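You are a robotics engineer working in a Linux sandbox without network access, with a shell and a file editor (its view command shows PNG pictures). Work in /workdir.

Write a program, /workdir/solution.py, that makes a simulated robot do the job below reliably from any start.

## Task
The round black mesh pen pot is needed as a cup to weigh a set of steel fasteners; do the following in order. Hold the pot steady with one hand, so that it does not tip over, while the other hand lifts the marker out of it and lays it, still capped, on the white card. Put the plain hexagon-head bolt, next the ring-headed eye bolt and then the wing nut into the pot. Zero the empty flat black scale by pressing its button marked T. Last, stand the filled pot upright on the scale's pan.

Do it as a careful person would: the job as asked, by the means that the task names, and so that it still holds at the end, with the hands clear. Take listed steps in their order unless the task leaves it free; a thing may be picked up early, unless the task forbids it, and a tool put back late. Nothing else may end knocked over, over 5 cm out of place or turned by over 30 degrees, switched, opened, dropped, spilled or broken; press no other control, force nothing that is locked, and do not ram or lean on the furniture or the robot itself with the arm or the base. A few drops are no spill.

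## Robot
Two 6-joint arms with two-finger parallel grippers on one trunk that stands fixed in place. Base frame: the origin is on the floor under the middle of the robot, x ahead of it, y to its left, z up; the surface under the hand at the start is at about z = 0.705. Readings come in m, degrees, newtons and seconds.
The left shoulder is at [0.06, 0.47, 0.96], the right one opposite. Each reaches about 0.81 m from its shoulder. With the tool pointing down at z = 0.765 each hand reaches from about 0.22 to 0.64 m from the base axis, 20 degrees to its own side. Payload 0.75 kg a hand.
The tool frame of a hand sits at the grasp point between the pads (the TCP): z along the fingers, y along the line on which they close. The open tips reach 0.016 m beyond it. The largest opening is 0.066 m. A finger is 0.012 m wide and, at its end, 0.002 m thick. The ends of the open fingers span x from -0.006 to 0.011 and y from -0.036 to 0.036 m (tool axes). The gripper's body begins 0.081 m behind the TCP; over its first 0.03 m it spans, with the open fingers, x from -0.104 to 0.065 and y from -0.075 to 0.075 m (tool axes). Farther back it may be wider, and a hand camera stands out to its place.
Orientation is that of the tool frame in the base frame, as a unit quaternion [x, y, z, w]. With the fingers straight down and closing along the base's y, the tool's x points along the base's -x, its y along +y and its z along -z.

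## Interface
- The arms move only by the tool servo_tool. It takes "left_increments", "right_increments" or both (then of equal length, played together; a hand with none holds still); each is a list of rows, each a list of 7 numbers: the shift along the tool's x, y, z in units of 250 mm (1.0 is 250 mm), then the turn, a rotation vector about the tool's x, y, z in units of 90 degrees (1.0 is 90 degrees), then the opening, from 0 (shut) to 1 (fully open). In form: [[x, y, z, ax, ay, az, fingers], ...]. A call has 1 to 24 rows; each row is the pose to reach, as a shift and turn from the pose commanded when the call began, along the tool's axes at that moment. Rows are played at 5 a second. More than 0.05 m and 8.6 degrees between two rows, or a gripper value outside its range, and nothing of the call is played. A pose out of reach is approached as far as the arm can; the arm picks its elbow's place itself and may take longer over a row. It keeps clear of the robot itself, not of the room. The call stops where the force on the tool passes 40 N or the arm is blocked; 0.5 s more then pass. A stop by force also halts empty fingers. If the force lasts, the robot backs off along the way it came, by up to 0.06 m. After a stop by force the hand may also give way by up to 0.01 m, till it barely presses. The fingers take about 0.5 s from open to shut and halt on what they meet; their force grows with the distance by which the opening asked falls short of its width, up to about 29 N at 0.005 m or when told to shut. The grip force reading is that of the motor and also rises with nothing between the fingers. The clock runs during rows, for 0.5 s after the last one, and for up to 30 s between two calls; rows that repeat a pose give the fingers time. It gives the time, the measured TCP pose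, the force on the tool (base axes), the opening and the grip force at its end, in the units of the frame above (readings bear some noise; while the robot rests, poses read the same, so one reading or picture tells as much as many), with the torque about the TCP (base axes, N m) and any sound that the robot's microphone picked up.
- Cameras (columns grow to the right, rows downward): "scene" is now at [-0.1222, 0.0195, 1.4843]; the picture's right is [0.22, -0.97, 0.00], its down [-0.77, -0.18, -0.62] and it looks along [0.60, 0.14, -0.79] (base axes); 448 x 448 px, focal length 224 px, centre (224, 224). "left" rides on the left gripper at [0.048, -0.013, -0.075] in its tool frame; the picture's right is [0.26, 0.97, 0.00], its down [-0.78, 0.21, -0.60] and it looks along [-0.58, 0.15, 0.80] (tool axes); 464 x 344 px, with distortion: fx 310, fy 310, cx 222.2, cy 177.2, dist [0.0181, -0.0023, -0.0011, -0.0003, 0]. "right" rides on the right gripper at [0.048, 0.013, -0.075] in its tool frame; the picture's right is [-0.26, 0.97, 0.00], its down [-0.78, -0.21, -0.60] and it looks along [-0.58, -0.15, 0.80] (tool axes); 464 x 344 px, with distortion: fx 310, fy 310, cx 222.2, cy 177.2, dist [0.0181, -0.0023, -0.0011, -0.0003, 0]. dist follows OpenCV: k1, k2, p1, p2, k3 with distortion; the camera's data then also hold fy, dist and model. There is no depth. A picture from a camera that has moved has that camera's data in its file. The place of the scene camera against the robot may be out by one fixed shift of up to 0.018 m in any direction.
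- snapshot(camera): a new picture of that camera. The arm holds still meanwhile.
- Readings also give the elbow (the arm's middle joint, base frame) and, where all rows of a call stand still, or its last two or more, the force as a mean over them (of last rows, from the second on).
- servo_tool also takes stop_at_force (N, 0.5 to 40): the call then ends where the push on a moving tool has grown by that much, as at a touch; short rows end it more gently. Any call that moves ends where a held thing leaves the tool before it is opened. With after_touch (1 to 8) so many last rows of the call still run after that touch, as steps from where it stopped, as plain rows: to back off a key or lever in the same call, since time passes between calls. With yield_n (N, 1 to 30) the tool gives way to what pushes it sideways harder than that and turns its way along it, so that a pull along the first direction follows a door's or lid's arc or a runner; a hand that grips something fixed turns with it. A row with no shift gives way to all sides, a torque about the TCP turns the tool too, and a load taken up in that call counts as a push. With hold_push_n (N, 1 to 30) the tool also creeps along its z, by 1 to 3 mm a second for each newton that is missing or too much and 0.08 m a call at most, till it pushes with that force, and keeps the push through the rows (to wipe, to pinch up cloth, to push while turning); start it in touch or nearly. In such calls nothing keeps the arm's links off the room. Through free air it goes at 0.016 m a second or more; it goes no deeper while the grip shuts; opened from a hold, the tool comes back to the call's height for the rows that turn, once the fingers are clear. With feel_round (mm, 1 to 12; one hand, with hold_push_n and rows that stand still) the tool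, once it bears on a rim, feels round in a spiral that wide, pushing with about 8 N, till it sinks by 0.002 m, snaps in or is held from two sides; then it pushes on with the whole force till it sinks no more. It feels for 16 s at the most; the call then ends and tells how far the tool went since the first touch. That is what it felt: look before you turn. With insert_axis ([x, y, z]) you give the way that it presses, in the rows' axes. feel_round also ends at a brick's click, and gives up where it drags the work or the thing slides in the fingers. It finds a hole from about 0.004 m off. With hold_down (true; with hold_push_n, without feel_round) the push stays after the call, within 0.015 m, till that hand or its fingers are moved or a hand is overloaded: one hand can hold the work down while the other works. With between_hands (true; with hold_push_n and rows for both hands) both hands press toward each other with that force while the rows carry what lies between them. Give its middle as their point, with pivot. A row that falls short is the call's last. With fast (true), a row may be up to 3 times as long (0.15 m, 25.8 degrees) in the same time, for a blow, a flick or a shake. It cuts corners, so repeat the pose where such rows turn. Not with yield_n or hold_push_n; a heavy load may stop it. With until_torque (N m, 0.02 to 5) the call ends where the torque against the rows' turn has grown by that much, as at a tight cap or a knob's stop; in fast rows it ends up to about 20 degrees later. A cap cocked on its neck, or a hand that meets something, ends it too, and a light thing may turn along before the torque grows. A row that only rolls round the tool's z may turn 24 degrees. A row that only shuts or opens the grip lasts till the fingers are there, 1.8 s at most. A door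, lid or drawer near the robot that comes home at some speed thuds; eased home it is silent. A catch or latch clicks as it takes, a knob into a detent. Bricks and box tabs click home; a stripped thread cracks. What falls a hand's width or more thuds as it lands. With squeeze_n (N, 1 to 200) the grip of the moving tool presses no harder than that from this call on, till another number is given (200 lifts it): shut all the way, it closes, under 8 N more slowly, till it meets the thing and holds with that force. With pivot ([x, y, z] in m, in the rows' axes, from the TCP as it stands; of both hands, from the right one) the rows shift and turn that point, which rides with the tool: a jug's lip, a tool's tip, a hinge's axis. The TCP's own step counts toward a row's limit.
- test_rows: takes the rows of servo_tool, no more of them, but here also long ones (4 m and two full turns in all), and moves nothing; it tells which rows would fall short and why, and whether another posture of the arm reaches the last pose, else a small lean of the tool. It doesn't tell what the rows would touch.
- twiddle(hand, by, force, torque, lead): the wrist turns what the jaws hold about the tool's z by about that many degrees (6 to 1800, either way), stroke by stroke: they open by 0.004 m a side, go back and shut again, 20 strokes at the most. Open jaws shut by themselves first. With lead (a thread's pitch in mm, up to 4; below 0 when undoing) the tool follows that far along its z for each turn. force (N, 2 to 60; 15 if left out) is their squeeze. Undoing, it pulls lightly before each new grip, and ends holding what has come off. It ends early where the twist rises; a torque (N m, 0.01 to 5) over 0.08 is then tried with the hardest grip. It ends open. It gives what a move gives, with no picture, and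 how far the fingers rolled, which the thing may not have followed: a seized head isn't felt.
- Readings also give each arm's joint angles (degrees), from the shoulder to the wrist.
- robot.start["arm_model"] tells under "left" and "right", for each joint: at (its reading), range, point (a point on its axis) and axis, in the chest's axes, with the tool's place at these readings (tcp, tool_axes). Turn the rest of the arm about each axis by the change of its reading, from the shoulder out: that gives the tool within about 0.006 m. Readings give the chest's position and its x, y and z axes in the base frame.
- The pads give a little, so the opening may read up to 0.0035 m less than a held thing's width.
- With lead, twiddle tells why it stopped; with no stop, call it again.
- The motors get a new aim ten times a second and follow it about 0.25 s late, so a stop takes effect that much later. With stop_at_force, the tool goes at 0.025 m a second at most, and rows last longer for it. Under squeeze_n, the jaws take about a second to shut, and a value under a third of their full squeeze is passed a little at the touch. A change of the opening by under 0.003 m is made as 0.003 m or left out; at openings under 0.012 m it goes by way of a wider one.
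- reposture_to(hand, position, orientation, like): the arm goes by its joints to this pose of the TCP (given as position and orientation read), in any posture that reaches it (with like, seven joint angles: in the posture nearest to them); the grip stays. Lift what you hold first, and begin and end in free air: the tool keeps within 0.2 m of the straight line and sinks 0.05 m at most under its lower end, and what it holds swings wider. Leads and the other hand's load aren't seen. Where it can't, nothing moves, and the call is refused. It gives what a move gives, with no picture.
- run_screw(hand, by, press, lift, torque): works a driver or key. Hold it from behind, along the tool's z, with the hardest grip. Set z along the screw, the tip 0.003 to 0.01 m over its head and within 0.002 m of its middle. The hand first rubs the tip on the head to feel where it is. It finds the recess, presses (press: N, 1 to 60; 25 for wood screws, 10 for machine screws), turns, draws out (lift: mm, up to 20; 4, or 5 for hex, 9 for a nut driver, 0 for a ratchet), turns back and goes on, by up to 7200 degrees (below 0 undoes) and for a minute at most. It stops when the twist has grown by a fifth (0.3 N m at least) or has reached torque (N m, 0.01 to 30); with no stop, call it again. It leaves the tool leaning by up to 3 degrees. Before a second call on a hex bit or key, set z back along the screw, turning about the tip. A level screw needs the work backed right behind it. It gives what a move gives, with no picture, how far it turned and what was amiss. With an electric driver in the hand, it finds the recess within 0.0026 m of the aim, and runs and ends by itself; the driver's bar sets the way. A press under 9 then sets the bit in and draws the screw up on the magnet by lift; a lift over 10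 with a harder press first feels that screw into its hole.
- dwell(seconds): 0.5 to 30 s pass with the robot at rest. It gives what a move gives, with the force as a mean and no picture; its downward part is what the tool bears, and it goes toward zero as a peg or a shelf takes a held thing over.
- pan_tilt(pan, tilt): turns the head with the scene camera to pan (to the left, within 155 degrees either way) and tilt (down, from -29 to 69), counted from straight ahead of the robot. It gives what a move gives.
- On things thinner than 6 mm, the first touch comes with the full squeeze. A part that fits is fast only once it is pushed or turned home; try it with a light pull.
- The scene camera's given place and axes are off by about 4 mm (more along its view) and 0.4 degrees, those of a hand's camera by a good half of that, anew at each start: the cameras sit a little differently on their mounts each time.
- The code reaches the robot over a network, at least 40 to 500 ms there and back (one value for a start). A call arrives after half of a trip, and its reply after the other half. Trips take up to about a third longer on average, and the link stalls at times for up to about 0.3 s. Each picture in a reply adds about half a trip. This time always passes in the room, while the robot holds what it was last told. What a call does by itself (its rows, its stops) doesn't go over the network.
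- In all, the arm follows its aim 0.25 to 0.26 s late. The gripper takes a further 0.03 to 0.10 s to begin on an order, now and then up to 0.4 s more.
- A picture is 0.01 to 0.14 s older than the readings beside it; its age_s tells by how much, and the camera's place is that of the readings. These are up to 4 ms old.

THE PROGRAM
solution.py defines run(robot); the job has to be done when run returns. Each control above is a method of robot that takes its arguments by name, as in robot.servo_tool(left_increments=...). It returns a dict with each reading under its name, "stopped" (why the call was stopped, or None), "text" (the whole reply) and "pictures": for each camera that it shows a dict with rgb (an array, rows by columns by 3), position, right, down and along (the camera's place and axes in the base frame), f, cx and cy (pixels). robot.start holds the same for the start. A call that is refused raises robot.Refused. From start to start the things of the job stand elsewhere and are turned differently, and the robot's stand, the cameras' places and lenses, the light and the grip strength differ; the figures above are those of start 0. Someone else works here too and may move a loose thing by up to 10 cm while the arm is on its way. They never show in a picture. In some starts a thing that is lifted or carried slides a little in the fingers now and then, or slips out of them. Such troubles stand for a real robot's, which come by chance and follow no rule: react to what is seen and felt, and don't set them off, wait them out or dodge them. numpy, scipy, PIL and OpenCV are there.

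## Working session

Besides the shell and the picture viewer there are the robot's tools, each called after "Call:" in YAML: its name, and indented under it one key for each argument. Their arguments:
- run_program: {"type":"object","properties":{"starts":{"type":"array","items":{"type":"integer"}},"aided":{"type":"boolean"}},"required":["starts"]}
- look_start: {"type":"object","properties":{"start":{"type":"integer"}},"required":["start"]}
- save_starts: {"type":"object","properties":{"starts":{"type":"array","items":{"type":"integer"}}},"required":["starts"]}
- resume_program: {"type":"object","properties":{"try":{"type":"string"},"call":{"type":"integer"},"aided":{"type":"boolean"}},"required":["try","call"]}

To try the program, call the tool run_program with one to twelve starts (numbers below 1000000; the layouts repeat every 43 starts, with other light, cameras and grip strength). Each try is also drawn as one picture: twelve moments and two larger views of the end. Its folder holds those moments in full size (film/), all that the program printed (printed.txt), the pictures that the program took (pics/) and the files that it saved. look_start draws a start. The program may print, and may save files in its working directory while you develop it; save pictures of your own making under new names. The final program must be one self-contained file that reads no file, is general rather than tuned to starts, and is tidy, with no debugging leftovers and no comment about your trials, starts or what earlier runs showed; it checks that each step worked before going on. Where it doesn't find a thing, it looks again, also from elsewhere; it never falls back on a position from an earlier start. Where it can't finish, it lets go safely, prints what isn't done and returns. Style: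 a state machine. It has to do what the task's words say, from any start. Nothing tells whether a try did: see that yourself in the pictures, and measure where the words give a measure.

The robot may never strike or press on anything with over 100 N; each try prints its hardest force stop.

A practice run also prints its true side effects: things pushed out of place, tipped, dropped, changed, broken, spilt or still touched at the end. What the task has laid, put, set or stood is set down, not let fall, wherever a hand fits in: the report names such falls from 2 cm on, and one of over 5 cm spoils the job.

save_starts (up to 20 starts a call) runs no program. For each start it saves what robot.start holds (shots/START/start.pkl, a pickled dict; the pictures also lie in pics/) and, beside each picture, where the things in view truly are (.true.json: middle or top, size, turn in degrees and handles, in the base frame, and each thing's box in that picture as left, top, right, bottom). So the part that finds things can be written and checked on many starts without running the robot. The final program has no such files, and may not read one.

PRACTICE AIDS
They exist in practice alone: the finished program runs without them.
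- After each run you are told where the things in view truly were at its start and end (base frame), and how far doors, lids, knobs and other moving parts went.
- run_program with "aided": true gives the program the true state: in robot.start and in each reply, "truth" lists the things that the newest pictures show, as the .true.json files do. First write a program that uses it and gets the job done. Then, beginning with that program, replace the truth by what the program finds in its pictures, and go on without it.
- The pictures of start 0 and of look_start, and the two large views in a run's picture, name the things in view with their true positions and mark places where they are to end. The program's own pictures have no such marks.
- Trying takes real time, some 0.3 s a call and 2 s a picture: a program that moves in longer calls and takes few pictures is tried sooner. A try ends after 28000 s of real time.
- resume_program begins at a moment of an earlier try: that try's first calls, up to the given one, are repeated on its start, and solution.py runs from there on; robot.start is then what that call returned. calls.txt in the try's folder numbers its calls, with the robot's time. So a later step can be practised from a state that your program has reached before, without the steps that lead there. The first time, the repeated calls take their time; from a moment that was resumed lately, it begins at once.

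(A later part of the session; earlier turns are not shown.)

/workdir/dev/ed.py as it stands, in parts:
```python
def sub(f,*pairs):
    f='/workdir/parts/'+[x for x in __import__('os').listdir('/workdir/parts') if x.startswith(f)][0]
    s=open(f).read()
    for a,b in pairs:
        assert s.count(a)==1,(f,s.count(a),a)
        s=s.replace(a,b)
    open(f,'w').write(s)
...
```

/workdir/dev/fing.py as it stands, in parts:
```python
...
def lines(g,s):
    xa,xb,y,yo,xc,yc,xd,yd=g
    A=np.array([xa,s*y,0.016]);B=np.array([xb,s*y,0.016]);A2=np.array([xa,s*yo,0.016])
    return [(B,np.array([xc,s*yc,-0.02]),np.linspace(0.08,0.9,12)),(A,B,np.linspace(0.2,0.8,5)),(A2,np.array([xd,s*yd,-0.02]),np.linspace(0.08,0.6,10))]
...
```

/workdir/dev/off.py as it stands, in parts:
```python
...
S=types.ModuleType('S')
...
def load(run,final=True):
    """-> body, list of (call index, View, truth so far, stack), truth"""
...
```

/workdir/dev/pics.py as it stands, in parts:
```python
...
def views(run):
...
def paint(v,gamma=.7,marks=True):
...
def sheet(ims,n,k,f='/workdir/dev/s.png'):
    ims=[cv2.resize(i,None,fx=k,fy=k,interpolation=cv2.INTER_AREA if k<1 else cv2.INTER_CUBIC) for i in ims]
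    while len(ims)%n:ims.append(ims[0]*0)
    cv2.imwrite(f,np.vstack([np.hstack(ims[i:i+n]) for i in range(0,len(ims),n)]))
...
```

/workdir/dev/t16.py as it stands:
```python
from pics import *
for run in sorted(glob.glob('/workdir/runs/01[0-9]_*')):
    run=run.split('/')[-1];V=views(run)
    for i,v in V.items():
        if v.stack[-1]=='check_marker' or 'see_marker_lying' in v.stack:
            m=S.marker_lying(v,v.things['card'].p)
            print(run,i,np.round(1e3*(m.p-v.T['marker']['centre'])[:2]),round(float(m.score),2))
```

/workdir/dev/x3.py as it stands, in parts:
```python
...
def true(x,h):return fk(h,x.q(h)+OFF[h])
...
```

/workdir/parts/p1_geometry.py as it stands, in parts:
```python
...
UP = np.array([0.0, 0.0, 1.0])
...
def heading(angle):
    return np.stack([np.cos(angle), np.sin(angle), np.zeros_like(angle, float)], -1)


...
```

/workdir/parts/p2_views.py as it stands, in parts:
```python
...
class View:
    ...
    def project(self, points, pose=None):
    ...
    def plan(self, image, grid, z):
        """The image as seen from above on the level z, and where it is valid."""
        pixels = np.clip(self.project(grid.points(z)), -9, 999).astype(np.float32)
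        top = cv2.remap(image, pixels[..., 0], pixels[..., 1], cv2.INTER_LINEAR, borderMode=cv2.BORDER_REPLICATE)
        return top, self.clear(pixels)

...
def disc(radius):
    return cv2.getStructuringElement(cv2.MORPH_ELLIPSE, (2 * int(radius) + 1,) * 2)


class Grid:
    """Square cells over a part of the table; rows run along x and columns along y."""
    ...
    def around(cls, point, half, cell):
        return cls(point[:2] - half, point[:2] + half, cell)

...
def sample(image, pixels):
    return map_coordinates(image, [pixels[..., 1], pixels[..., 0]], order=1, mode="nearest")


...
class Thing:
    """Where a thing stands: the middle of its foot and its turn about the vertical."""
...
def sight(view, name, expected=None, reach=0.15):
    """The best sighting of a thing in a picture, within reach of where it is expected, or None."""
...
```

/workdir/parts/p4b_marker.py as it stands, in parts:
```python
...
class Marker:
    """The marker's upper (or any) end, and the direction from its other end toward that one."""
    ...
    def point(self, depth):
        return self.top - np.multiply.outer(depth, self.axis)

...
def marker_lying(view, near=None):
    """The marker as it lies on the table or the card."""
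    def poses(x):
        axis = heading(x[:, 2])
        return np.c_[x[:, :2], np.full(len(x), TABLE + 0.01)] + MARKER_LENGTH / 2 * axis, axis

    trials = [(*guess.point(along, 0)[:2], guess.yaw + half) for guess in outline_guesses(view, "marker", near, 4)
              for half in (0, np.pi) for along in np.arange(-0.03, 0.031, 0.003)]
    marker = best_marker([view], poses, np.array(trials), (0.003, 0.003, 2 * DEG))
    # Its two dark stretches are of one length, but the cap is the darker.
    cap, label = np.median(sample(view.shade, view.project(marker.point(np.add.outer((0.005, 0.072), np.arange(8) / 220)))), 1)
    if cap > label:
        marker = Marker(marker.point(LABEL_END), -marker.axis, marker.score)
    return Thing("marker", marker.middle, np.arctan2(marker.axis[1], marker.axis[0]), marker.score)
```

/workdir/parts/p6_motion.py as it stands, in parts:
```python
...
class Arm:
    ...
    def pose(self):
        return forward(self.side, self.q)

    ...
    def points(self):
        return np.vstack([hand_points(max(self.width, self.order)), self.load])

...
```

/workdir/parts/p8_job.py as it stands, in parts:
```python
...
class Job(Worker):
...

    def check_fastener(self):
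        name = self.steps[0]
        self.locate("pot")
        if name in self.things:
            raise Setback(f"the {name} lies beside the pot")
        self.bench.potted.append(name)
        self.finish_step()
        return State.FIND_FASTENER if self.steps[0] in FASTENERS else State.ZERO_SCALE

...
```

```bash
cd /workdir; cat parts/p2_views.py
```

```text
# ---------------------------------------------------------------------------------------------
# Pictures
# ---------------------------------------------------------------------------------------------

class Camera:
    """What has been learnt of the errors in a camera's given place.

    A hand's camera is off by the offsets of its arm's joints and by a shift and a turn on its
    mount. The scene camera has only the latter.
    """

    def __init__(self, name):
        self.name = name
        self.errors = np.zeros(12)
        self.calibrated = False
        on_hand = name in SIDES
        self.spread = np.repeat([2.5 * DEG, 0.0025, 0.3 * DEG] if on_hand else [1, 0.012, 0.5 * DEG], [6, 3, 3])


class View:
    """A picture with its camera's place. Pixels that show the robot itself are marked blind."""

    def __init__(self, camera, picture, arms):
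        self.camera = camera
        self.rgb = np.asarray(picture["rgb"])
        self.size = np.array(self.rgb.shape[1::-1])
        self.focal = np.array([picture["f"], picture.get("fy", picture["f"])], float)
        self.centre = np.array([picture["cx"], picture["cy"]], float)
        self.dist = np.asarray(picture.get("dist", np.zeros(5)), float)
        axes = np.array([picture["right"], picture["down"], picture["along"]], float).T
        self.given = np.asarray(picture["position"], float), Rotation.from_matrix(axes).as_matrix()
        own = arms.get(camera.name)
        if own:
            p, R = own.read_pose()
            self.q, self.opening = inverse(own.side, p, R), own.width
            self.mount = (self.given[0] - p) @ R, R.T @ self.given[1]
        self.blind = self._robot_mask(arms)
        grey = self.rgb.astype(np.float32).mean(2)
        level = np.percentile(grey[~self.blind] if (~self.blind).sum() > 100 else grey, 75)
        self.shade = np.sqrt(grey / max(level, 40.0)).astype(np.float32)
        smooth = cv2.GaussianBlur(self.shade, (0, 0), 0.8)
        self.slope = [cv2.Sobel(smooth, -1, *order) / 8 for order in ((1, 0), (0, 1))]

    def pose(self, errors=None):
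        """The camera's true place and axes, by the given errors or by those learnt so far."""
        e = self.camera.errors if errors is None else errors
        if self.camera.name not in SIDES:
            return self.given[0] + e[6:9], self.given[1] @ spin(e[9:])
        p, R = forward(self.camera.name, self.q + e[:6])
        return p + R @ (self.mount[0] + e[6:9]), R @ self.mount[1] @ spin(e[9:])

    def project(self, points, pose=None):
        p, R = pose or self.pose()
        local = (points - p) @ R
        depth = np.maximum(local[..., 2], 1e-4)
        x, y = local[..., 0] / depth, local[..., 1] / depth
        k1, k2, p1, p2 = self.dist[:4]
        r2 = np.minimum(x * x + y * y, 3.0)
        gain = 1 + k1 * r2 + k2 * r2 * r2
        return self.centre + self.focal * np.stack([x * gain + 2 * p1 * x * y + p2 * (r2 + 2 * x * x),
                                                    y * gain + 2 * p2 * x * y + p1 * (r2 + 2 * y * y)], -1)

    def pixel_size(self, point):
        p, R = self.pose()
        return max((point - p) @ R[:, 2], 0.02) / self.focal[0]

    def clear(self, pixels):
        """Which pixels lie in the picture and off the robot."""
        inside = ((pixels >= 1) & (pixels <= self.size - 2)).all(-1)
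        i = np.round(np.clip(pixels, 0, self.size - 1)).astype(int)
        return inside & ~self.blind[i[..., 1], i[..., 0]]

    def sees(self, points):
        return self.clear(self.project(points))

    def plan(self, image, grid, z):
        """The image as seen from above on the level z, and where it is valid."""
        pixels = np.clip(self.project(grid.points(z)), -9, 999).astype(np.float32)
        top = cv2.remap(image, pixels[..., 0], pixels[..., 1], cv2.INTER_LINEAR, borderMode=cv2.BORDER_REPLICATE)
        return top, self.clear(pixels)

    def cover(self, solids, border):
        """The pixels that convex solids cover, with a border of so many pixels."""
        mask = np.zeros(self.rgb.shape[:2], np.uint8)
        p, R = self.pose()
        for solid in solids:
            local = (solid - p) @ R
            local = local[local[:, 2] > 0.002]
            if len(local) > 2:
                pixels = self.centre + self.focal * local[:, :2] / local[:, 2:]
                cv2.fillConvexPoly(mask, cv2.convexHull(np.round(pixels).astype(np.int32)), 1)
        return cv2.dilate(mask, disc(border)) > 0

    def _robot_mask(self, arms):
        solids = [box_surface((0.0, -0.62, DECK_TOP - 0.02), (DECK_FRONT, 0.62, DECK_TOP), 0.05)]
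        for arm in arms.values():
            elbow, wrist, p, R = arm_points(arm.side, arm.q)
            solids += finger_solids(p, R, arm.width) + [place(p, R, arm.load)]
            if arm.side != self.camera.name:
                ball = box_surface([-0.03] * 3, [0.03] * 3, 0.06)
                solids += [place(p, R, box_surface(low, high, 0.2)) for low, high in BODY]
                solids += [np.vstack([a + ball, b + ball]) for a, b in ((SHOULDER[arm.side], elbow), (elbow, wrist))]
        return self.cover(solids, 3 if self.camera.name not in SIDES else 7 if self.camera.calibrated else 18)


def finger_solids(p, R, opening):
    return [place(p, R, finger[i:i + 2].reshape(-1, 3))
            for finger in finger_corners(opening) for i in range(len(FINGER) - 1)]


def disc(radius):
    return cv2.getStructuringElement(cv2.MORPH_ELLIPSE, (2 * int(radius) + 1,) * 2)


class Grid:
    """Square cells over a part of the table; rows run along x and columns along y."""

    def __init__(self, low, high, cell):
        self.low, self.cell = np.asarray(low, float)[:2], cell
        self.shape = tuple(np.ceil((np.asarray(high)[:2] - self.low) / cell).astype(int) + 1)

    @classmethod
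    def around(cls, point, half, cell):
        return cls(point[:2] - half, point[:2] + half, cell)

    def points(self, z):
        x, y = np.meshgrid(*[self.low[k] + self.cell * np.arange(self.shape[k]) for k in (0, 1)], indexing="ij")
        return np.stack([x, y, np.full_like(x, z)], -1)

    def at(self, index):
        return self.low + self.cell * np.asarray(index, float)


WORK_AREA = (0.16, -0.50), (0.78, 0.50)


def in_work_area(p):
    return ((p[..., :2] > WORK_AREA[0]) & (p[..., :2] < WORK_AREA[1])).all(-1)


def sample(image, pixels):
    return map_coordinates(image, [pixels[..., 1], pixels[..., 0]], order=1, mode="nearest")


def find_edges(view, points, tangents, bright, reach, pose=None, image=None):
    """Look across each model edge for the steepest rise in brightness toward its bright side.

    Gives which edges were in sight, which were found, the pixels found and the directions across.
    """
    pixels = view.project(points, pose)
    along = view.project(points + 1e-3 * tangents, pose) - pixels
    across = unit(along[:, ::-1] * (1, -1))
    across *= np.where(dot(view.project(points + 1e-3 * bright, pose) - pixels, across) < 0, -1, 1)[:, None]
    steps = np.arange(-reach, reach + 0.1, 0.25)
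    track = pixels[:, None] + steps[:, None] * across[:, None]
    slope = view.slope if image is None else image
    rise = sample(slope[0], track) * across[:, :1] + sample(slope[1], track) * across[:, 1:]
    beyond = sample(view.shade, track + 2 * across[:, None]) if image is None else 1.0
    best = (rise * np.minimum(beyond, 1.0) ** 2).argmax(1)
    seen = view.clear(track[:, ::4]).all(1) if image is None else np.ones(len(points), bool)
    found = seen & (rise.max(1) > 0.008) & (best > 0) & (best < len(steps) - 1)
    return seen, found, pixels + steps[best][:, None] * across, across


# ---------------------------------------------------------------------------------------------
# The scale, the card and the pot, found by their outlines
# ---------------------------------------------------------------------------------------------

class Thing:
    """Where a thing stands: the middle of its foot and its turn about the vertical."""

    def __init__(self, name, xy, yaw, score=1.0, level=TABLE):
        self.name, self.p, self.score = name, np.array([xy[0], xy[1], level]), score
        self.yaw = 0.0 if name == "pot" else float(yaw)
        self.whole = True   # whether all of it was in sight

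    @property
    def axes(self):
        return turn(2, self.yaw)

    def point(self, x, y, z=0.0):
        return self.p + self.axes @ (x, y, z)

    def shift_from(self, other):
        return np.linalg.norm(self.p - other.p)


def rectangle(middle, half, z, corner, spacing):
    """Points along the straight sides of a rectangle, with their outward normals."""
    points, normals = [], []
    for axis, sign in itertools.product((0, 1), (-1, 1)):
        span = half[1 - axis] - corner
        for t in np.linspace(-span, span, int(2 * span / spacing) + 1):
            normal = sign * np.eye(3)[axis]
            points.append(np.array([*middle, z]) + normal * half[axis] + t * np.eye(3)[1 - axis])
            normals.append(normal)
    return np.array(points), np.array(normals)


def ring(radius, z, count=48):
    normals = heading(np.linspace(0, 2 * np.pi, count, endpoint=False))
    return radius * normals + z * UP, normals


def outline(points, normals, brighter, facing):
    """One level outline. brighter: 1 outside, -1 inside. facing: 1 or -1 if it shows only on the
    side toward or away from the camera, 0 if all round."""
    return {"points": points, "normals": normals, "brighter": brighter, "facing": facing}


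OUTLINES = {
    "scale": [outline(*rectangle((0, 0), SCALE_HALF, SCALE_HEIGHT, 0.022, 0.007), 1, -1),
              outline(*rectangle(DISPLAY_AT, DISPLAY_HALF, SCALE_HEIGHT, 0.003, 0.004), -1, 0)],
    "card": [outline(*rectangle((0, 0), CARD_HALF, CARD_HEIGHT, 0.004, 0.006), -1, 0)],
    "pot": [outline(*ring(POT_RADIUS, POT_HEIGHT), 1, -1), outline(*ring(POT_RADIUS, 0.0), 1, 1)],
    "marker": [outline(*rectangle((0, 0), (MARKER_LENGTH / 2, MARKER_RADIUS), 0.01, 0.002, 0.005), 1, 0)],
}
SEARCH_TURNS = {"scale": 360, "card": 180, "marker": 180, "pot": 1}


def outline_guesses(view, name, near=None, count=3):
    """The best few places for a thing, by how the picture's edges agree with its outlines."""
    cell, level = 0.003, TABLE if near is None or name != "pot" else near[2]
    grid = Grid(np.subtract(WORK_AREA[0], 0.1), np.add(WORK_AREA[1], 0.1), cell) if near is None \
        else Grid.around(near, 0.27 if name == "scale" else 0.2, cell)
    blur = cv2.GaussianBlur(view.shade, (0, 0), 0.5 if view.camera.name not in SIDES else 1.2)
    fields = []
    for part in OUTLINES[name]:
        top, valid = view.plan(blur, grid, level + part["points"][0, 2])
        top = cv2.GaussianBlur(top, (0, 0), 0.8)
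        slope = cv2.Sobel(top, -1, 0, 1) / 8 + 1j * cv2.Sobel(top, -1, 1, 0) / 8
        weak = 0.006 if name == "card" else 0.03
        fields.append(np.fft.fft2(slope / (np.abs(slope) + weak) * valid))
    best, best_yaw = np.full(grid.shape, -np.inf), np.zeros(grid.shape)
    for yaw in np.arange(0, SEARCH_TURNS[name], 4) * DEG:
        score = 0
        for part, field in zip(OUTLINES[name], fields):
            cells = np.round(place(np.zeros(3), turn(2, yaw), part["points"])[:, :2] / cell).astype(int)
            normals = part["normals"] @ turn(2, yaw).T * part["brighter"] / len(cells)
            kernel = np.zeros(grid.shape, np.complex64)
            np.add.at(kernel, (cells[:, 0], cells[:, 1]), normals[:, 0] + 1j * normals[:, 1])
            agreement = np.fft.ifft2(field * np.conj(np.fft.fft2(kernel))).real.astype(np.float32)
            if name == "pot" and not view.camera.calibrated:
                agreement = cv2.dilate(agreement, np.ones((3, 3), np.uint8))
            score = score + agreement / len(fields)
        best_yaw[score > best] = yaw
        best = np.maximum(best, score)
    guesses = []
    for _ in range(count):
        i = np.unravel_index(best.argmax(), grid.shape)
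        guesses.append(Thing(name, grid.at(i), best_yaw[i], best[i], level))
        best[max(i[0] - 8, 0):i[0] + 9, max(i[1] - 8, 0):i[1] + 9] = -np.inf
    return guesses


class Sighting:
    """A thing's outlines fitted to the edges of one picture."""

    def __init__(self, view, guess):
        self.view = view
        parts = OUTLINES[guess.name]
        points, normals = (np.vstack([part[key] for part in parts]) for key in ("points", "normals"))
        counts = [len(part["points"]) for part in parts]
        brighter, facing = (np.repeat([part[key] for part in parts], counts) for key in ("brighter", "facing"))
        eye = view.pose()
        toward = dot(unit(eye[0] - place(guess.p, guess.axes, points)), normals @ guess.axes.T)
        shown = (facing == 0) | (facing * toward > 0.02)
        # Before calibration the thing may seem to float or lean, so the fit leaves that free.
        loose = not view.camera.calibrated and view.camera.name in SIDES
        spread = np.array([1, 1, 0.012, 0.05, 0.05, 1] if loose else [0.02, 0.02, 0.0005, 0.003, 0.003, 1])
        spread[5] = 1e-4 if guess.name == "pot" else 1
        x = np.zeros(6)

        def posed(x):
            return guess.p + x[:3], spin(x[3:]) @ guess.axes

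        def misses(x):
            return dot(view.project(place(*posed(x), points[found]), eye) - pixels[found], across[found])

        rough = 0.005 / view.pixel_size(guess.p)
        for reach in (rough + 3 + 2 * loose, rough / 2 + 2.5, 2.5):
            p, R = posed(x)
            seen, found, pixels, across = find_edges(view, place(p, R, points), np.cross(UP, normals) @ R.T,
                                                     normals @ R.T * brighter[:, None], round(reach), eye)
            seen, found = seen & shown, found & shown
            x = least_squares(lambda x: np.r_[misses(x), x / spread], x, loss="cauchy", x_scale=0.01, max_nfev=25).x
        found[found] = np.abs(misses(x)) < max(1.2, 0.0008 / view.pixel_size(guess.p))
        self.points, self.pixels, self.across = points[found], pixels[found], across[found]
        self.thing = Thing(guess.name, guess.p + x[:3], guess.yaw + x[5], guess.score, guess.p[2])
        self.in_sight = int(seen.sum())
        splits = np.cumsum(counts)[:-1]
        self.counts = [int(f.sum()) for f in np.split(found, splits)]
        self.shares = [count / max(s.sum(), 6) for count, s in zip(self.counts, np.split(seen, splits))]
        self.support = 2 * found.sum() - seen.sum()
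        self.darker_side = np.median(sample(view.shade, self.pixels - 3 * self.across)) if found.any() else 0.0
        spans = normals[found, :2]
        self.firmness = np.linalg.eigvalsh(spans.T @ spans)[0] if found.any() else 0.0

    @property
    def convincing(self):
        """Whether enough of the outline was found to tell the thing's place."""
        share = self.shares[0] if self.thing.name == "scale" else sum(self.counts) / max(self.in_sight, 1)
        marks = share, sum(self.counts), self.firmness, self.darker_side
        return in_work_area(self.thing.p) and np.all(np.greater_equal(marks, CONVINCING[self.thing.name]))

    def agrees(self, expected):
        """Whether the little that is in sight fits the expected place."""
        return sum(self.counts) >= max(6, 0.6 * self.in_sight + 1) and self.thing.shift_from(expected) < 0.008

    @property
    def shows_display(self):
        return self.thing.name == "scale" and self.shares[1] >= 0.75 and self.counts[1] >= 15


# The least share and number of outline points found, their spread of directions, and the shade beside them.
CONVINCING = {"scale": (0.7, 35, 8, 0), "card": (0.85, 30, 6, 0.72), "pot": (0.75, 18, 4, 0)}


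def sight(view, name, expected=None, reach=0.15):
    """The best sighting of a thing in a picture, within reach of where it is expected, or None."""
    guesses = [expected] if expected else []
    for guess in outline_guesses(view, name, expected and expected.p):
        if not expected or guess.shift_from(expected) < reach:
            guesses += [guess] + [Thing(name, guess.p, guess.yaw + np.pi)] * (name == "scale")
    sightings = [s for s in (Sighting(view, guess) for guess in guesses) if s.convincing]
    return max(sightings, key=lambda s: s.support, default=None)


def pot_on_scale(view, pan):
    """On the scale the pot is dark against dark. It is found by the fine round lines of its rim."""
    grid = Grid.around(pan, 0.13, 0.001)
    top, valid = view.plan(view.shade, grid, pan[2] + POT_HEIGHT)
    fine = cv2.GaussianBlur(top, (0, 0), 0.6) - cv2.GaussianBlur(top, (0, 0), 2.0)
    slope = cv2.Sobel(fine, -1, 0, 1) + 1j * cv2.Sobel(fine, -1, 1, 0)
    lines = gaussian_filter(slope ** 2, 1.0) / (gaussian_filter(np.abs(slope) ** 2, 1.0) + 0.02 ** 2) * valid
    spokes = (grid.points(0.0) - pan) @ (1, 1j, 0)
    rim = (np.abs(np.abs(spokes) - POT_RADIUS + 0.001) < 0.002) * np.exp(2j * np.angle(spokes))
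    score = fftconvolve(lines, np.conj(rim), "same").real / np.abs(rim).sum()
    i = np.unravel_index(score.argmax(), score.shape)
    return Thing("pot", grid.at(i), 0.0, score[i], pan[2])
```

```bash
cd /workdir/dev; cat > t23.py <<'E'
from pics import *
V=views('012_start54');ims=[]
for i in (110,125,130,112):
    v=V[i];m=S.marker_lying(v,v.things['card'].p);v.things={'marker':m};ims.append(paint(v))
    mk=S.Marker(m.point(S.MARKER_LENGTH/2,0,0.01),S.heading(m.yaw),0)
    print(i,np.round(S.sample(v.shade,v.project(mk.point(np.arange(-0.04,0.18,0.008)))),2))
sheet(ims,2,1.3)
E
python3 t23.py; grep -n "LABEL_END\|MARKER_LENGTH" ../parts/p1*
```

```text
110 [0.86 0.83 0.79 0.88 0.87 0.52 0.51 0.5  0.5  0.51 0.52 0.83 0.84 0.86 0.45 0.51 0.52 0.56 0.56 0.56 0.91 0.91 0.91 0.9  0.86 0.39 0.39 0.4 ]
125 [0.84 0.8  0.74 0.92 0.92 0.6  0.62 0.63 0.65 0.66 0.68 1.   1.01 1.03 0.62 0.65 0.66 0.66 0.66 0.66 1.05 1.05 1.05 1.04 1.02 0.78 0.8  0.82]
130 [0.42 0.43 0.44 1.03 1.02 0.74 0.69 0.68 0.67 0.67 0.64 1.   0.99 1.01 0.9  0.92 0.93 0.93 0.93 0.94 0.95 0.95 0.95 0.95 0.96 0.96 0.96 0.96]
112 [0.43 0.44 0.97 0.96 0.95 0.58 0.57 0.53 0.51 0.49 0.51 0.93 0.91 0.88 0.58 0.55 0.55 0.55 0.53 0.54 0.94 0.95 0.44 0.43 0.43 0.41 0.4  0.39]
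34:MARKER_LENGTH, MARKER_RADIUS, LABEL_END = 0.136, 0.009, 0.110
```

View /workdir/dev/s.png

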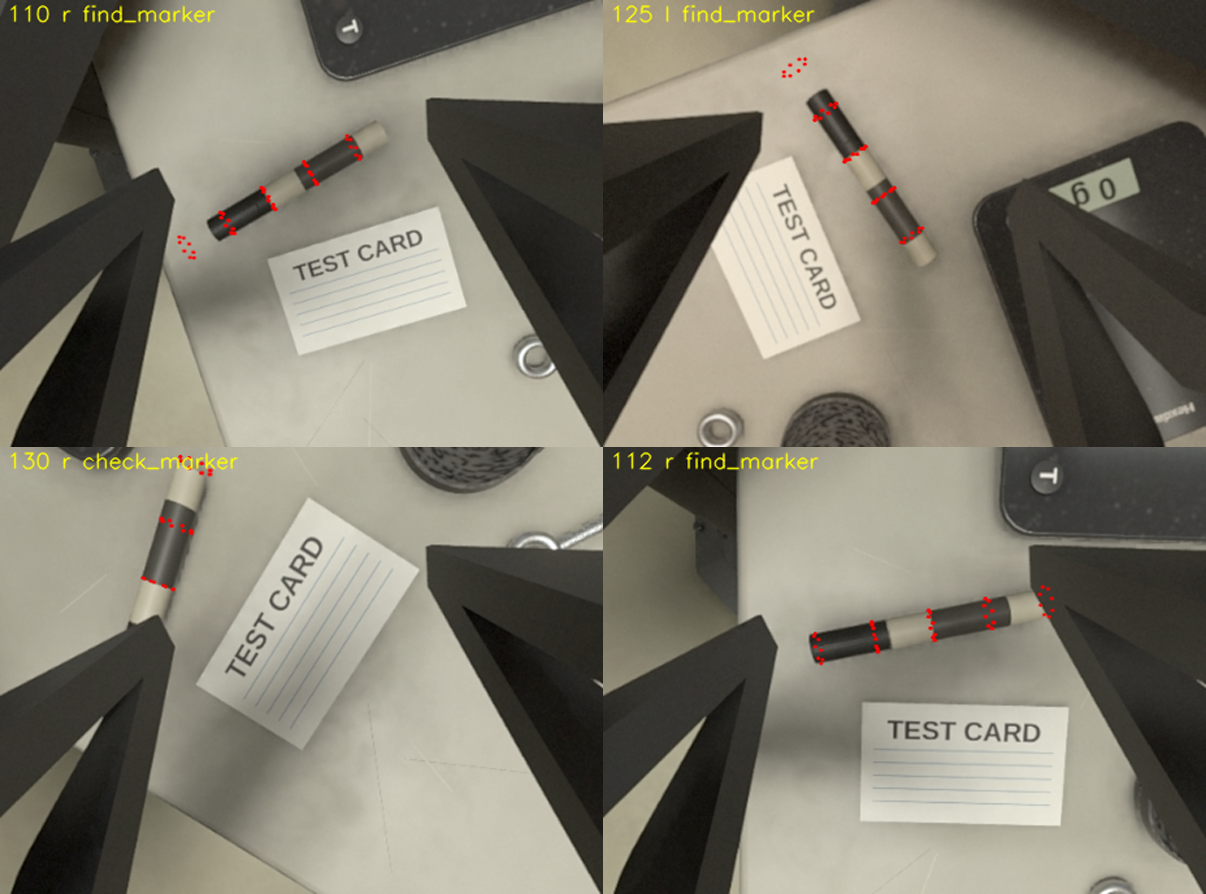

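```bash
cd /workdir/dev; cat ed.py; cat > e6.py <<'E'
from ed import *
sub('p4b',('''    cap, label = np.median(sample(view.shade, view.project(marker.point(np.add.outer((0.005, 0.072), np.arange(8) / 220)))), 1)
    if cap > label:
''','''    lines = marker.point(np.add.outer((0.005, 0.072), np.arange(8) / 220))
    lanes = lines[..., None, :] + np.outer(np.linspace(-0.006, 0.006, 5), np.cross(marker.axis, UP))
    cap, label = np.median(sample(view.shade, view.project(lanes)).min(-1), 1)
    if cap > label:
'''))
E
python3 e6.py; sed -i 's/    if cap > label:/    print(round(float(cap),2),round(float(label),2),end=" ")\n    if cap > label:/' ../parts/p4b_marker.py; python3 t16.py; sed -i '/print(round(float(cap)/d' ../parts/p4b_marker.py
```

```text
def sub(f,*pairs):
    f='/workdir/parts/'+[x for x in __import__('os').listdir('/workdir/parts') if x.startswith(f)][0]
    s=open(f).read()
    for a,b in pairs:
        assert s.count(a)==1,(f,s.count(a),a)
        s=s.replace(a,b)
    open(f,'w').write(s)
def cut(f,start,end,new):
    """replace from start up to (not including) end"""
    f='/workdir/parts/'+[x for x in __import__('os').listdir('/workdir/parts') if x.startswith(f)][0]
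    s=open(f).read();assert s.count(start)==1,(start,s.count(start));a=s.index(start);b=s.index(end,a+1) if end else len(s)
    open(f,'w').write(s[:a]+new+s[b:])
0.32 0.53 010_start0 78 [ 4. -3.] 0.42
0.38 0.54 011_start2 77 [-4.  2.] 0.41
0.35 0.47 011_start27 79 [-5.  3.] 0.45
0.29 0.47 011_start28 82 [3. 2.] 0.43
0.36 0.53 011_start9 76 [1. 3.] 0.42
0.38 0.53 012_start45 94 [-2.  1.] 0.42
0.32 0.43 012_start48 104 [ 1. -1.] 0.43
0.32 0.43 012_start49 80 [ 1. -3.] 0.42
0.5 0.28 012_start52 99 [-1.  5.] 0.41
0.51 0.3 012_start52 101 [-0.  5.] 0.41
0.35 0.51 012_start52 103 [-1.  4.] 0.42
0.52 0.31 012_start52 105 [1. 7.] 0.41
0.35 0.5 012_start52 117 [-0.  4.] 0.42
0.33 0.51 012_start52 119 [-0.  4.] 0.42
0.5 0.3 012_start52 121 [-0.  5.] 0.42
0.51 0.35 012_start52 127 [-1.  7.] 0.42
0.34 0.51 012_start52 129 [-0.  4.] 0.42
0.51 0.3 012_start52 131 [0. 7.] 0.41
0.21 0.33 012_start54 102 [-1. -7.] 0.43
0.4 0.29 012_start54 110 [-2. -5.] 0.45
0.31 0.43 012_start54 112 [-2. -5.] 0.44
0.37 0.48 012_start54 114 [-1. -5.] 0.44
0.43 0.35 012_start54 125 [-1. -4.] 0.45
0.26 0.46 012_start54 128 [-1. -6.] 0.45
0.45 0.91 012_start54 130 [36. 51.] 0.35
0.46 0.33 012_start54 137 [-2. -4.] 0.45
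0.26 0.45 012_start54 140 [-2. -5.] 0.44
0.46 0.92 012_start54 142 [36. 51.] 0.34
0.35 0.52 012_start55 93 [1. 0.] 0.41
0.3 0.44 012_start58 108 [-3.  0.] 0.41
0.49 0.27 012_start70 87 [-6. -1.] 0.41
```

```bash
cd /workdir/dev; cat > e7.py <<'E'
from ed import *
sub('p4b',('''    return Thing("marker", marker.middle, np.arctan2(marker.axis[1], marker.axis[0]), marker.score)''',
'''    score = marker.score if max(cap, label) < 0.7 else 0.0
    return Thing("marker", marker.middle, np.arctan2(marker.axis[1], marker.axis[0]), score)'''))
E
python3 e7.py; cat > t24.py <<'E'
from pics import *
ims=[]
for run in sys.argv[1:]:
    V=views(run)
    for i,v in V.items():
        if v.stack[-1]=='check_fastener' and v.camera.name!='scene':
            pot=v.things['pot'];u=v.project(pot.p+0.05*S.UP);im=paint(v,marks=False)
            c=cv2.getRectSubPix(im,(170,170),tuple(map(float,u)));cv2.putText(c,'%s %d %s'%(run[9:],i,v.x['step'][0][:4]),(2,10),0,.35,(0,255,255),1,cv2.LINE_AA);ims.append(c)
sheet(ims,6,1.3)
E
python3 t24.py 012_start45 012_start48 012_start49 012_start55 012_start58 012_start70 011_start2 011_start27
```

```text
(no output)
```

View /workdir/dev/s.png

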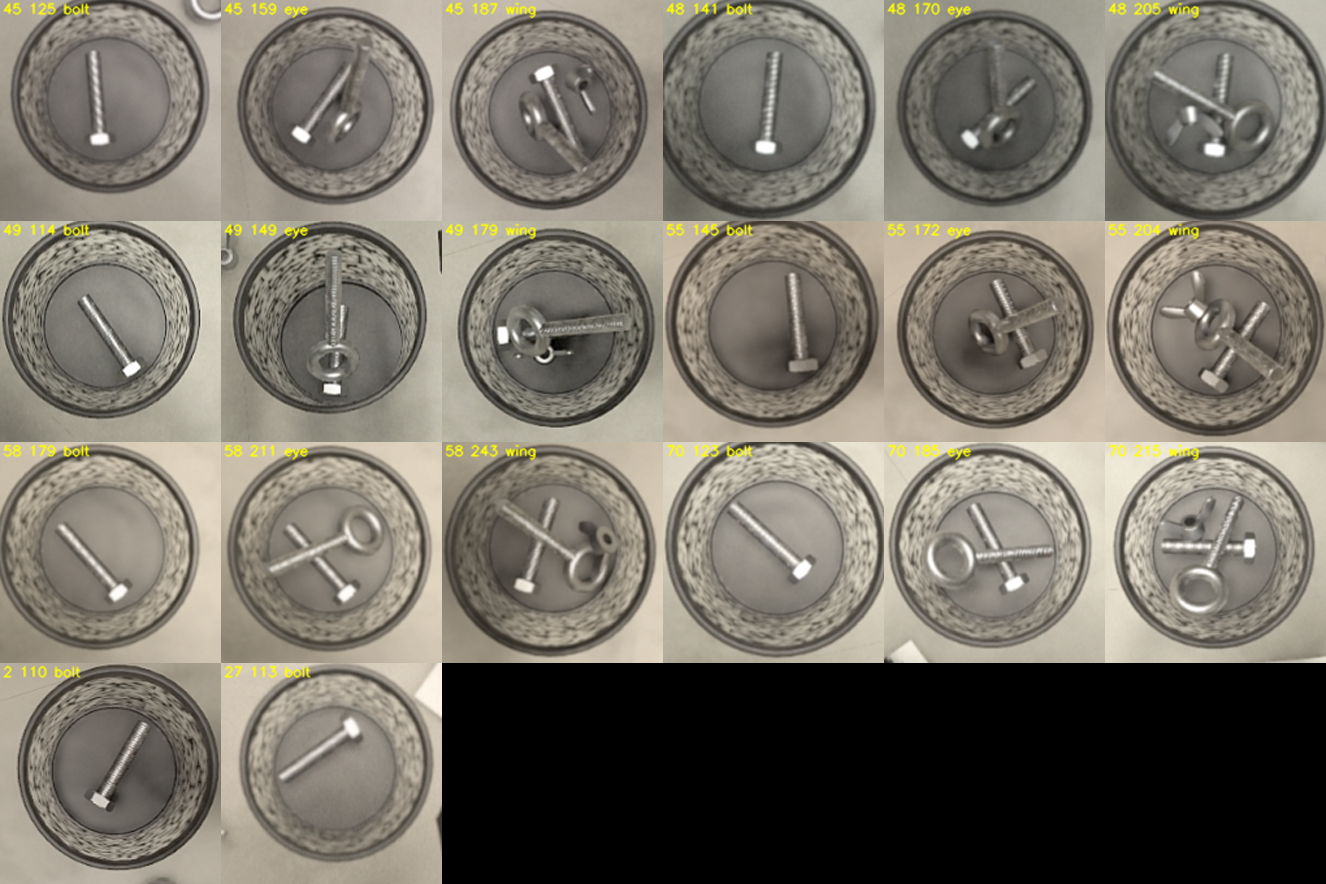

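```bash
cd /workdir/dev; sed -n 20,60p ../parts/p1_geometry.py; cat > t25.py <<'E'
from pics import *
def content(view,pot):
    grid=S.Grid.around(pot.p,0.036,0.001)
    level=pot.p[2]+S.POT_FLOOR+0.003
    top,valid=view.plan(np.log(view.shade+0.02),grid,level)
    cells=grid.points(level);eye=view.pose()[0]
    at_rim=cells+(eye-cells)*(pot.p[2]+S.POT_HEIGHT-level)/(eye[2]-level)
    floor=valid&(np.linalg.norm((cells-pot.p)[...,:2],axis=-1)<0.031)&(np.linalg.norm((at_rim-pot.p)[...,:2],axis=-1)<0.035)
    k=np.ones((5,5),np.uint8)
    rough=cv2.dilate(top,S.disc(1))-cv2.erode(top,S.disc(1))
    m=(cv2.morphologyEx((rough>0.07).astype(np.uint8),cv2.MORPH_CLOSE,S.disc(2))>0)&floor
    return m,floor,top
ims=[]
for run in sys.argv[1:]:
    V=views(run);out=[]
    for i,v in V.items():
        if v.stack[-1]=='check_fastener' and v.camera.name!='scene' or (v.stack[-1]=='survey' and 0):
            s=S.sight(v,'pot',v.things['pot'])
            m,f,top=content(v,s.thing);out.append((int(m.sum()),int(f.sum())))
            g=np.clip(np.exp(top)*200,0,255).astype(np.uint8);ims+=[cv2.cvtColor(g,8),cv2.cvtColor((m*155+f*100).astype(np.uint8),8)]
    print(run,out)
sheet(ims,12,1.5)
E
python3 t25.py 012_start45 012_start48 012_start49 012_start55 012_start58 012_start70 010_start0 011_start2 011_start27
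```

```text
UP = np.array([0.0, 0.0, 1.0])
SIDES = ("left", "right")

# ---------------------------------------------------------------------------------------------
# Sizes of the things and of the robot
# ---------------------------------------------------------------------------------------------

TABLE = 0.705
POT_RADIUS, POT_INSIDE, POT_HEIGHT, POT_FLOOR = 0.040, 0.036, 0.098, 0.003
SCALE_HALF, SCALE_HEIGHT = (0.110, 0.085), 0.018   # the scale's x runs from its display to its back
DISPLAY_AT, DISPLAY_HALF = (-0.086, 0.0), (0.013, 0.031)
BUTTON_AT, BUTTON_HEIGHT = (-0.086, -0.055), 0.021
PAN_AT = (0.018, 0.0)
CARD_HALF, CARD_HEIGHT = (0.0635, 0.038), 0.002
MARKER_LENGTH, MARKER_RADIUS, LABEL_END = 0.136, 0.009, 0.110

SHOULDER = {"left": np.array([0.06, 0.47, 0.96]), "right": np.array([0.06, -0.47, 0.96])}
UPPER_ARM, UPPER_BEND, FOREARM, HAND = 0.30584, 0.19579, 0.3, 0.1997
JOINT_LOW = np.array([-110, -60, 27, -160, 14, -165]) * DEG   # clear of the stops, of the
JOINT_HIGH = np.array([110, 66, 165, 160, 121, 165]) * DEG    # straight elbow and straight wrist
STRETCHED = 48 * DEG   # with the elbow straighter than this, friction alone can read as a hard push
DECK_FRONT, DECK_TOP = 0.185, 0.835
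FULL_OPENING, TIP = 0.066, 0.016

# A shut finger, section by section along the tool's z: z, x from, x to, y from, y to.
FINGER = np.array([[0.016, -0.002, 0.0085, 0.000, 0.003],
                   [0.004, -0.006, 0.011, 0.001, 0.008],
                   [-0.008, -0.010, 0.013, 0.002, 0.013],
                   [-0.020, -0.015, 0.0155, 0.003, 0.018],
                   [-0.032, -0.020, 0.018, 0.004, 0.022],
                   [-0.048, -0.027, 0.023, 0.005, 0.027],
                   [-0.060, -0.034, 0.034, 0.005, 0.029],
                   [-0.079, -0.036, 0.036, 0.005, 0.029]])
FINGER_END = np.array([0.003, 0.0, TIP])
# Edges of a fully open finger that stand out in its own camera's picture: from, to, toward the free side.
FINGER_EDGES = np.array([[(-0.0025, 0.0334, 0.0131), (-0.0131, 0.0362, -0.0164), (-1, -1, 0)],
                         [(0.0062, 0.0331, 0.0160), (0.0004, 0.0331, 0.0160), (0, -1, 0)],
                         [(0.0087, 0.0372, 0.0131), (0.0124, 0.0452, -0.0056), (1, 0, 1)]])
# The gripper's body as boxes in the tool frame: rail, upper mount, camera, wrist.
BODY = np.array([[[-0.040, -0.078, -0.135], [0.040, 0.078, -0.079]],
                 [[-0.106, -0.030, -0.150], [-0.040, 0.030, -0.079]],
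012_start45 [(782, 2999), (1399, 2998), (1807, 2999)]
012_start48 [(795, 2999), (1431, 2999), (1805, 2999)]
012_start49 [(701, 2998), (1384, 2998), (2035, 2998)]
012_start55 [(799, 2998), (1557, 2998), (1983, 2998)]
012_start58 [(753, 2999), (1606, 2999), (1755, 2999)]
012_start70 [(713, 2998), (1540, 2999), (1873, 2999)]
010_start0 [(789, 2999), (1716, 2999), (1935, 2999)]
011_start2 [(812, 3000)]
011_start27 [(743, 2998)]
```

View /workdir/dev/s.png

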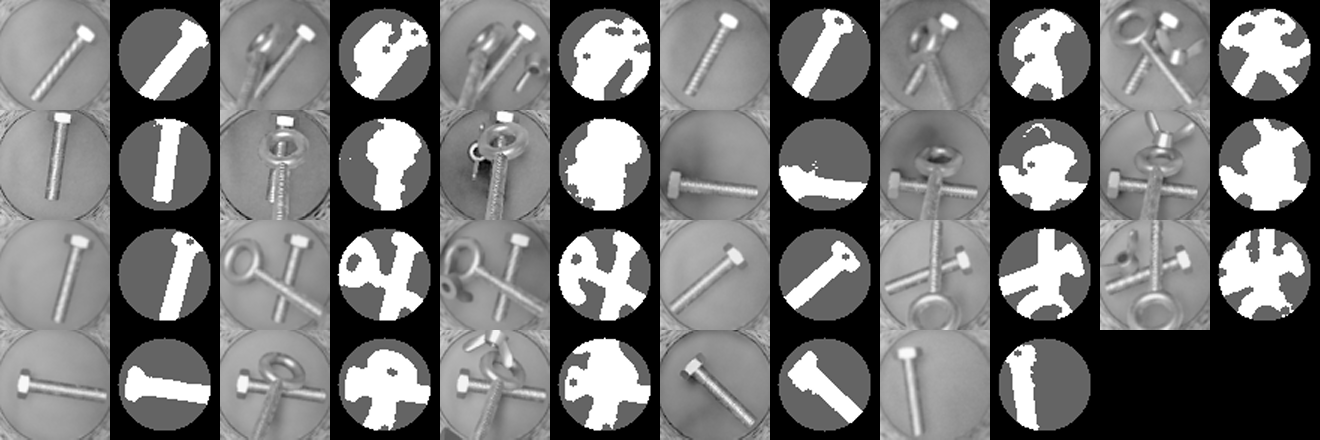

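```bash
cd /workdir/dev; cat > t26.py <<'E'
import glob,json,collections,numpy as np
C=collections.defaultdict(set);Z={}
for f in glob.glob('/workdir/shots/*/pics/*.true.json'):
    for t in json.load(open(f))['things']:
        C[t['name']].add(f.split('/')[3]);Z[t['name']]=t.get('size')
for n in C:print(n,len(C[n]),Z[n])
E
python3 t26.py
```

```text
pen pot 43 [0.08, 0.08, 0.098]
marker 35 [0.018, 0.018, 0.122]
test card 43 [0.127, 0.076, 0.002]
bolt 36 [0.058, 0.02, 0.017]
eye bolt 43 [0.085, 0.032, 0.008]
wing nut 39 [0.038, 0.012, 0.019]
parts scale pan 43 [0.146, 0.14]
marker cap 36 [0.02, 0.018, 0.045]
parts scale 43 [0.17, 0.22, 0.018]
laptop enter key 11 None
scanner power key 34 None
laptop 8 [0.471, 0.288, 0.039]
laptop space key 8 None
scanner scan key 25 None
battery latch 10 None
red scanner panel 9 [0.241, 0.32, 0.1]
parts scale tare button 16 None
battery pack 3 [0.038, 0.084, 0.03]
laptop lid 1 None
```

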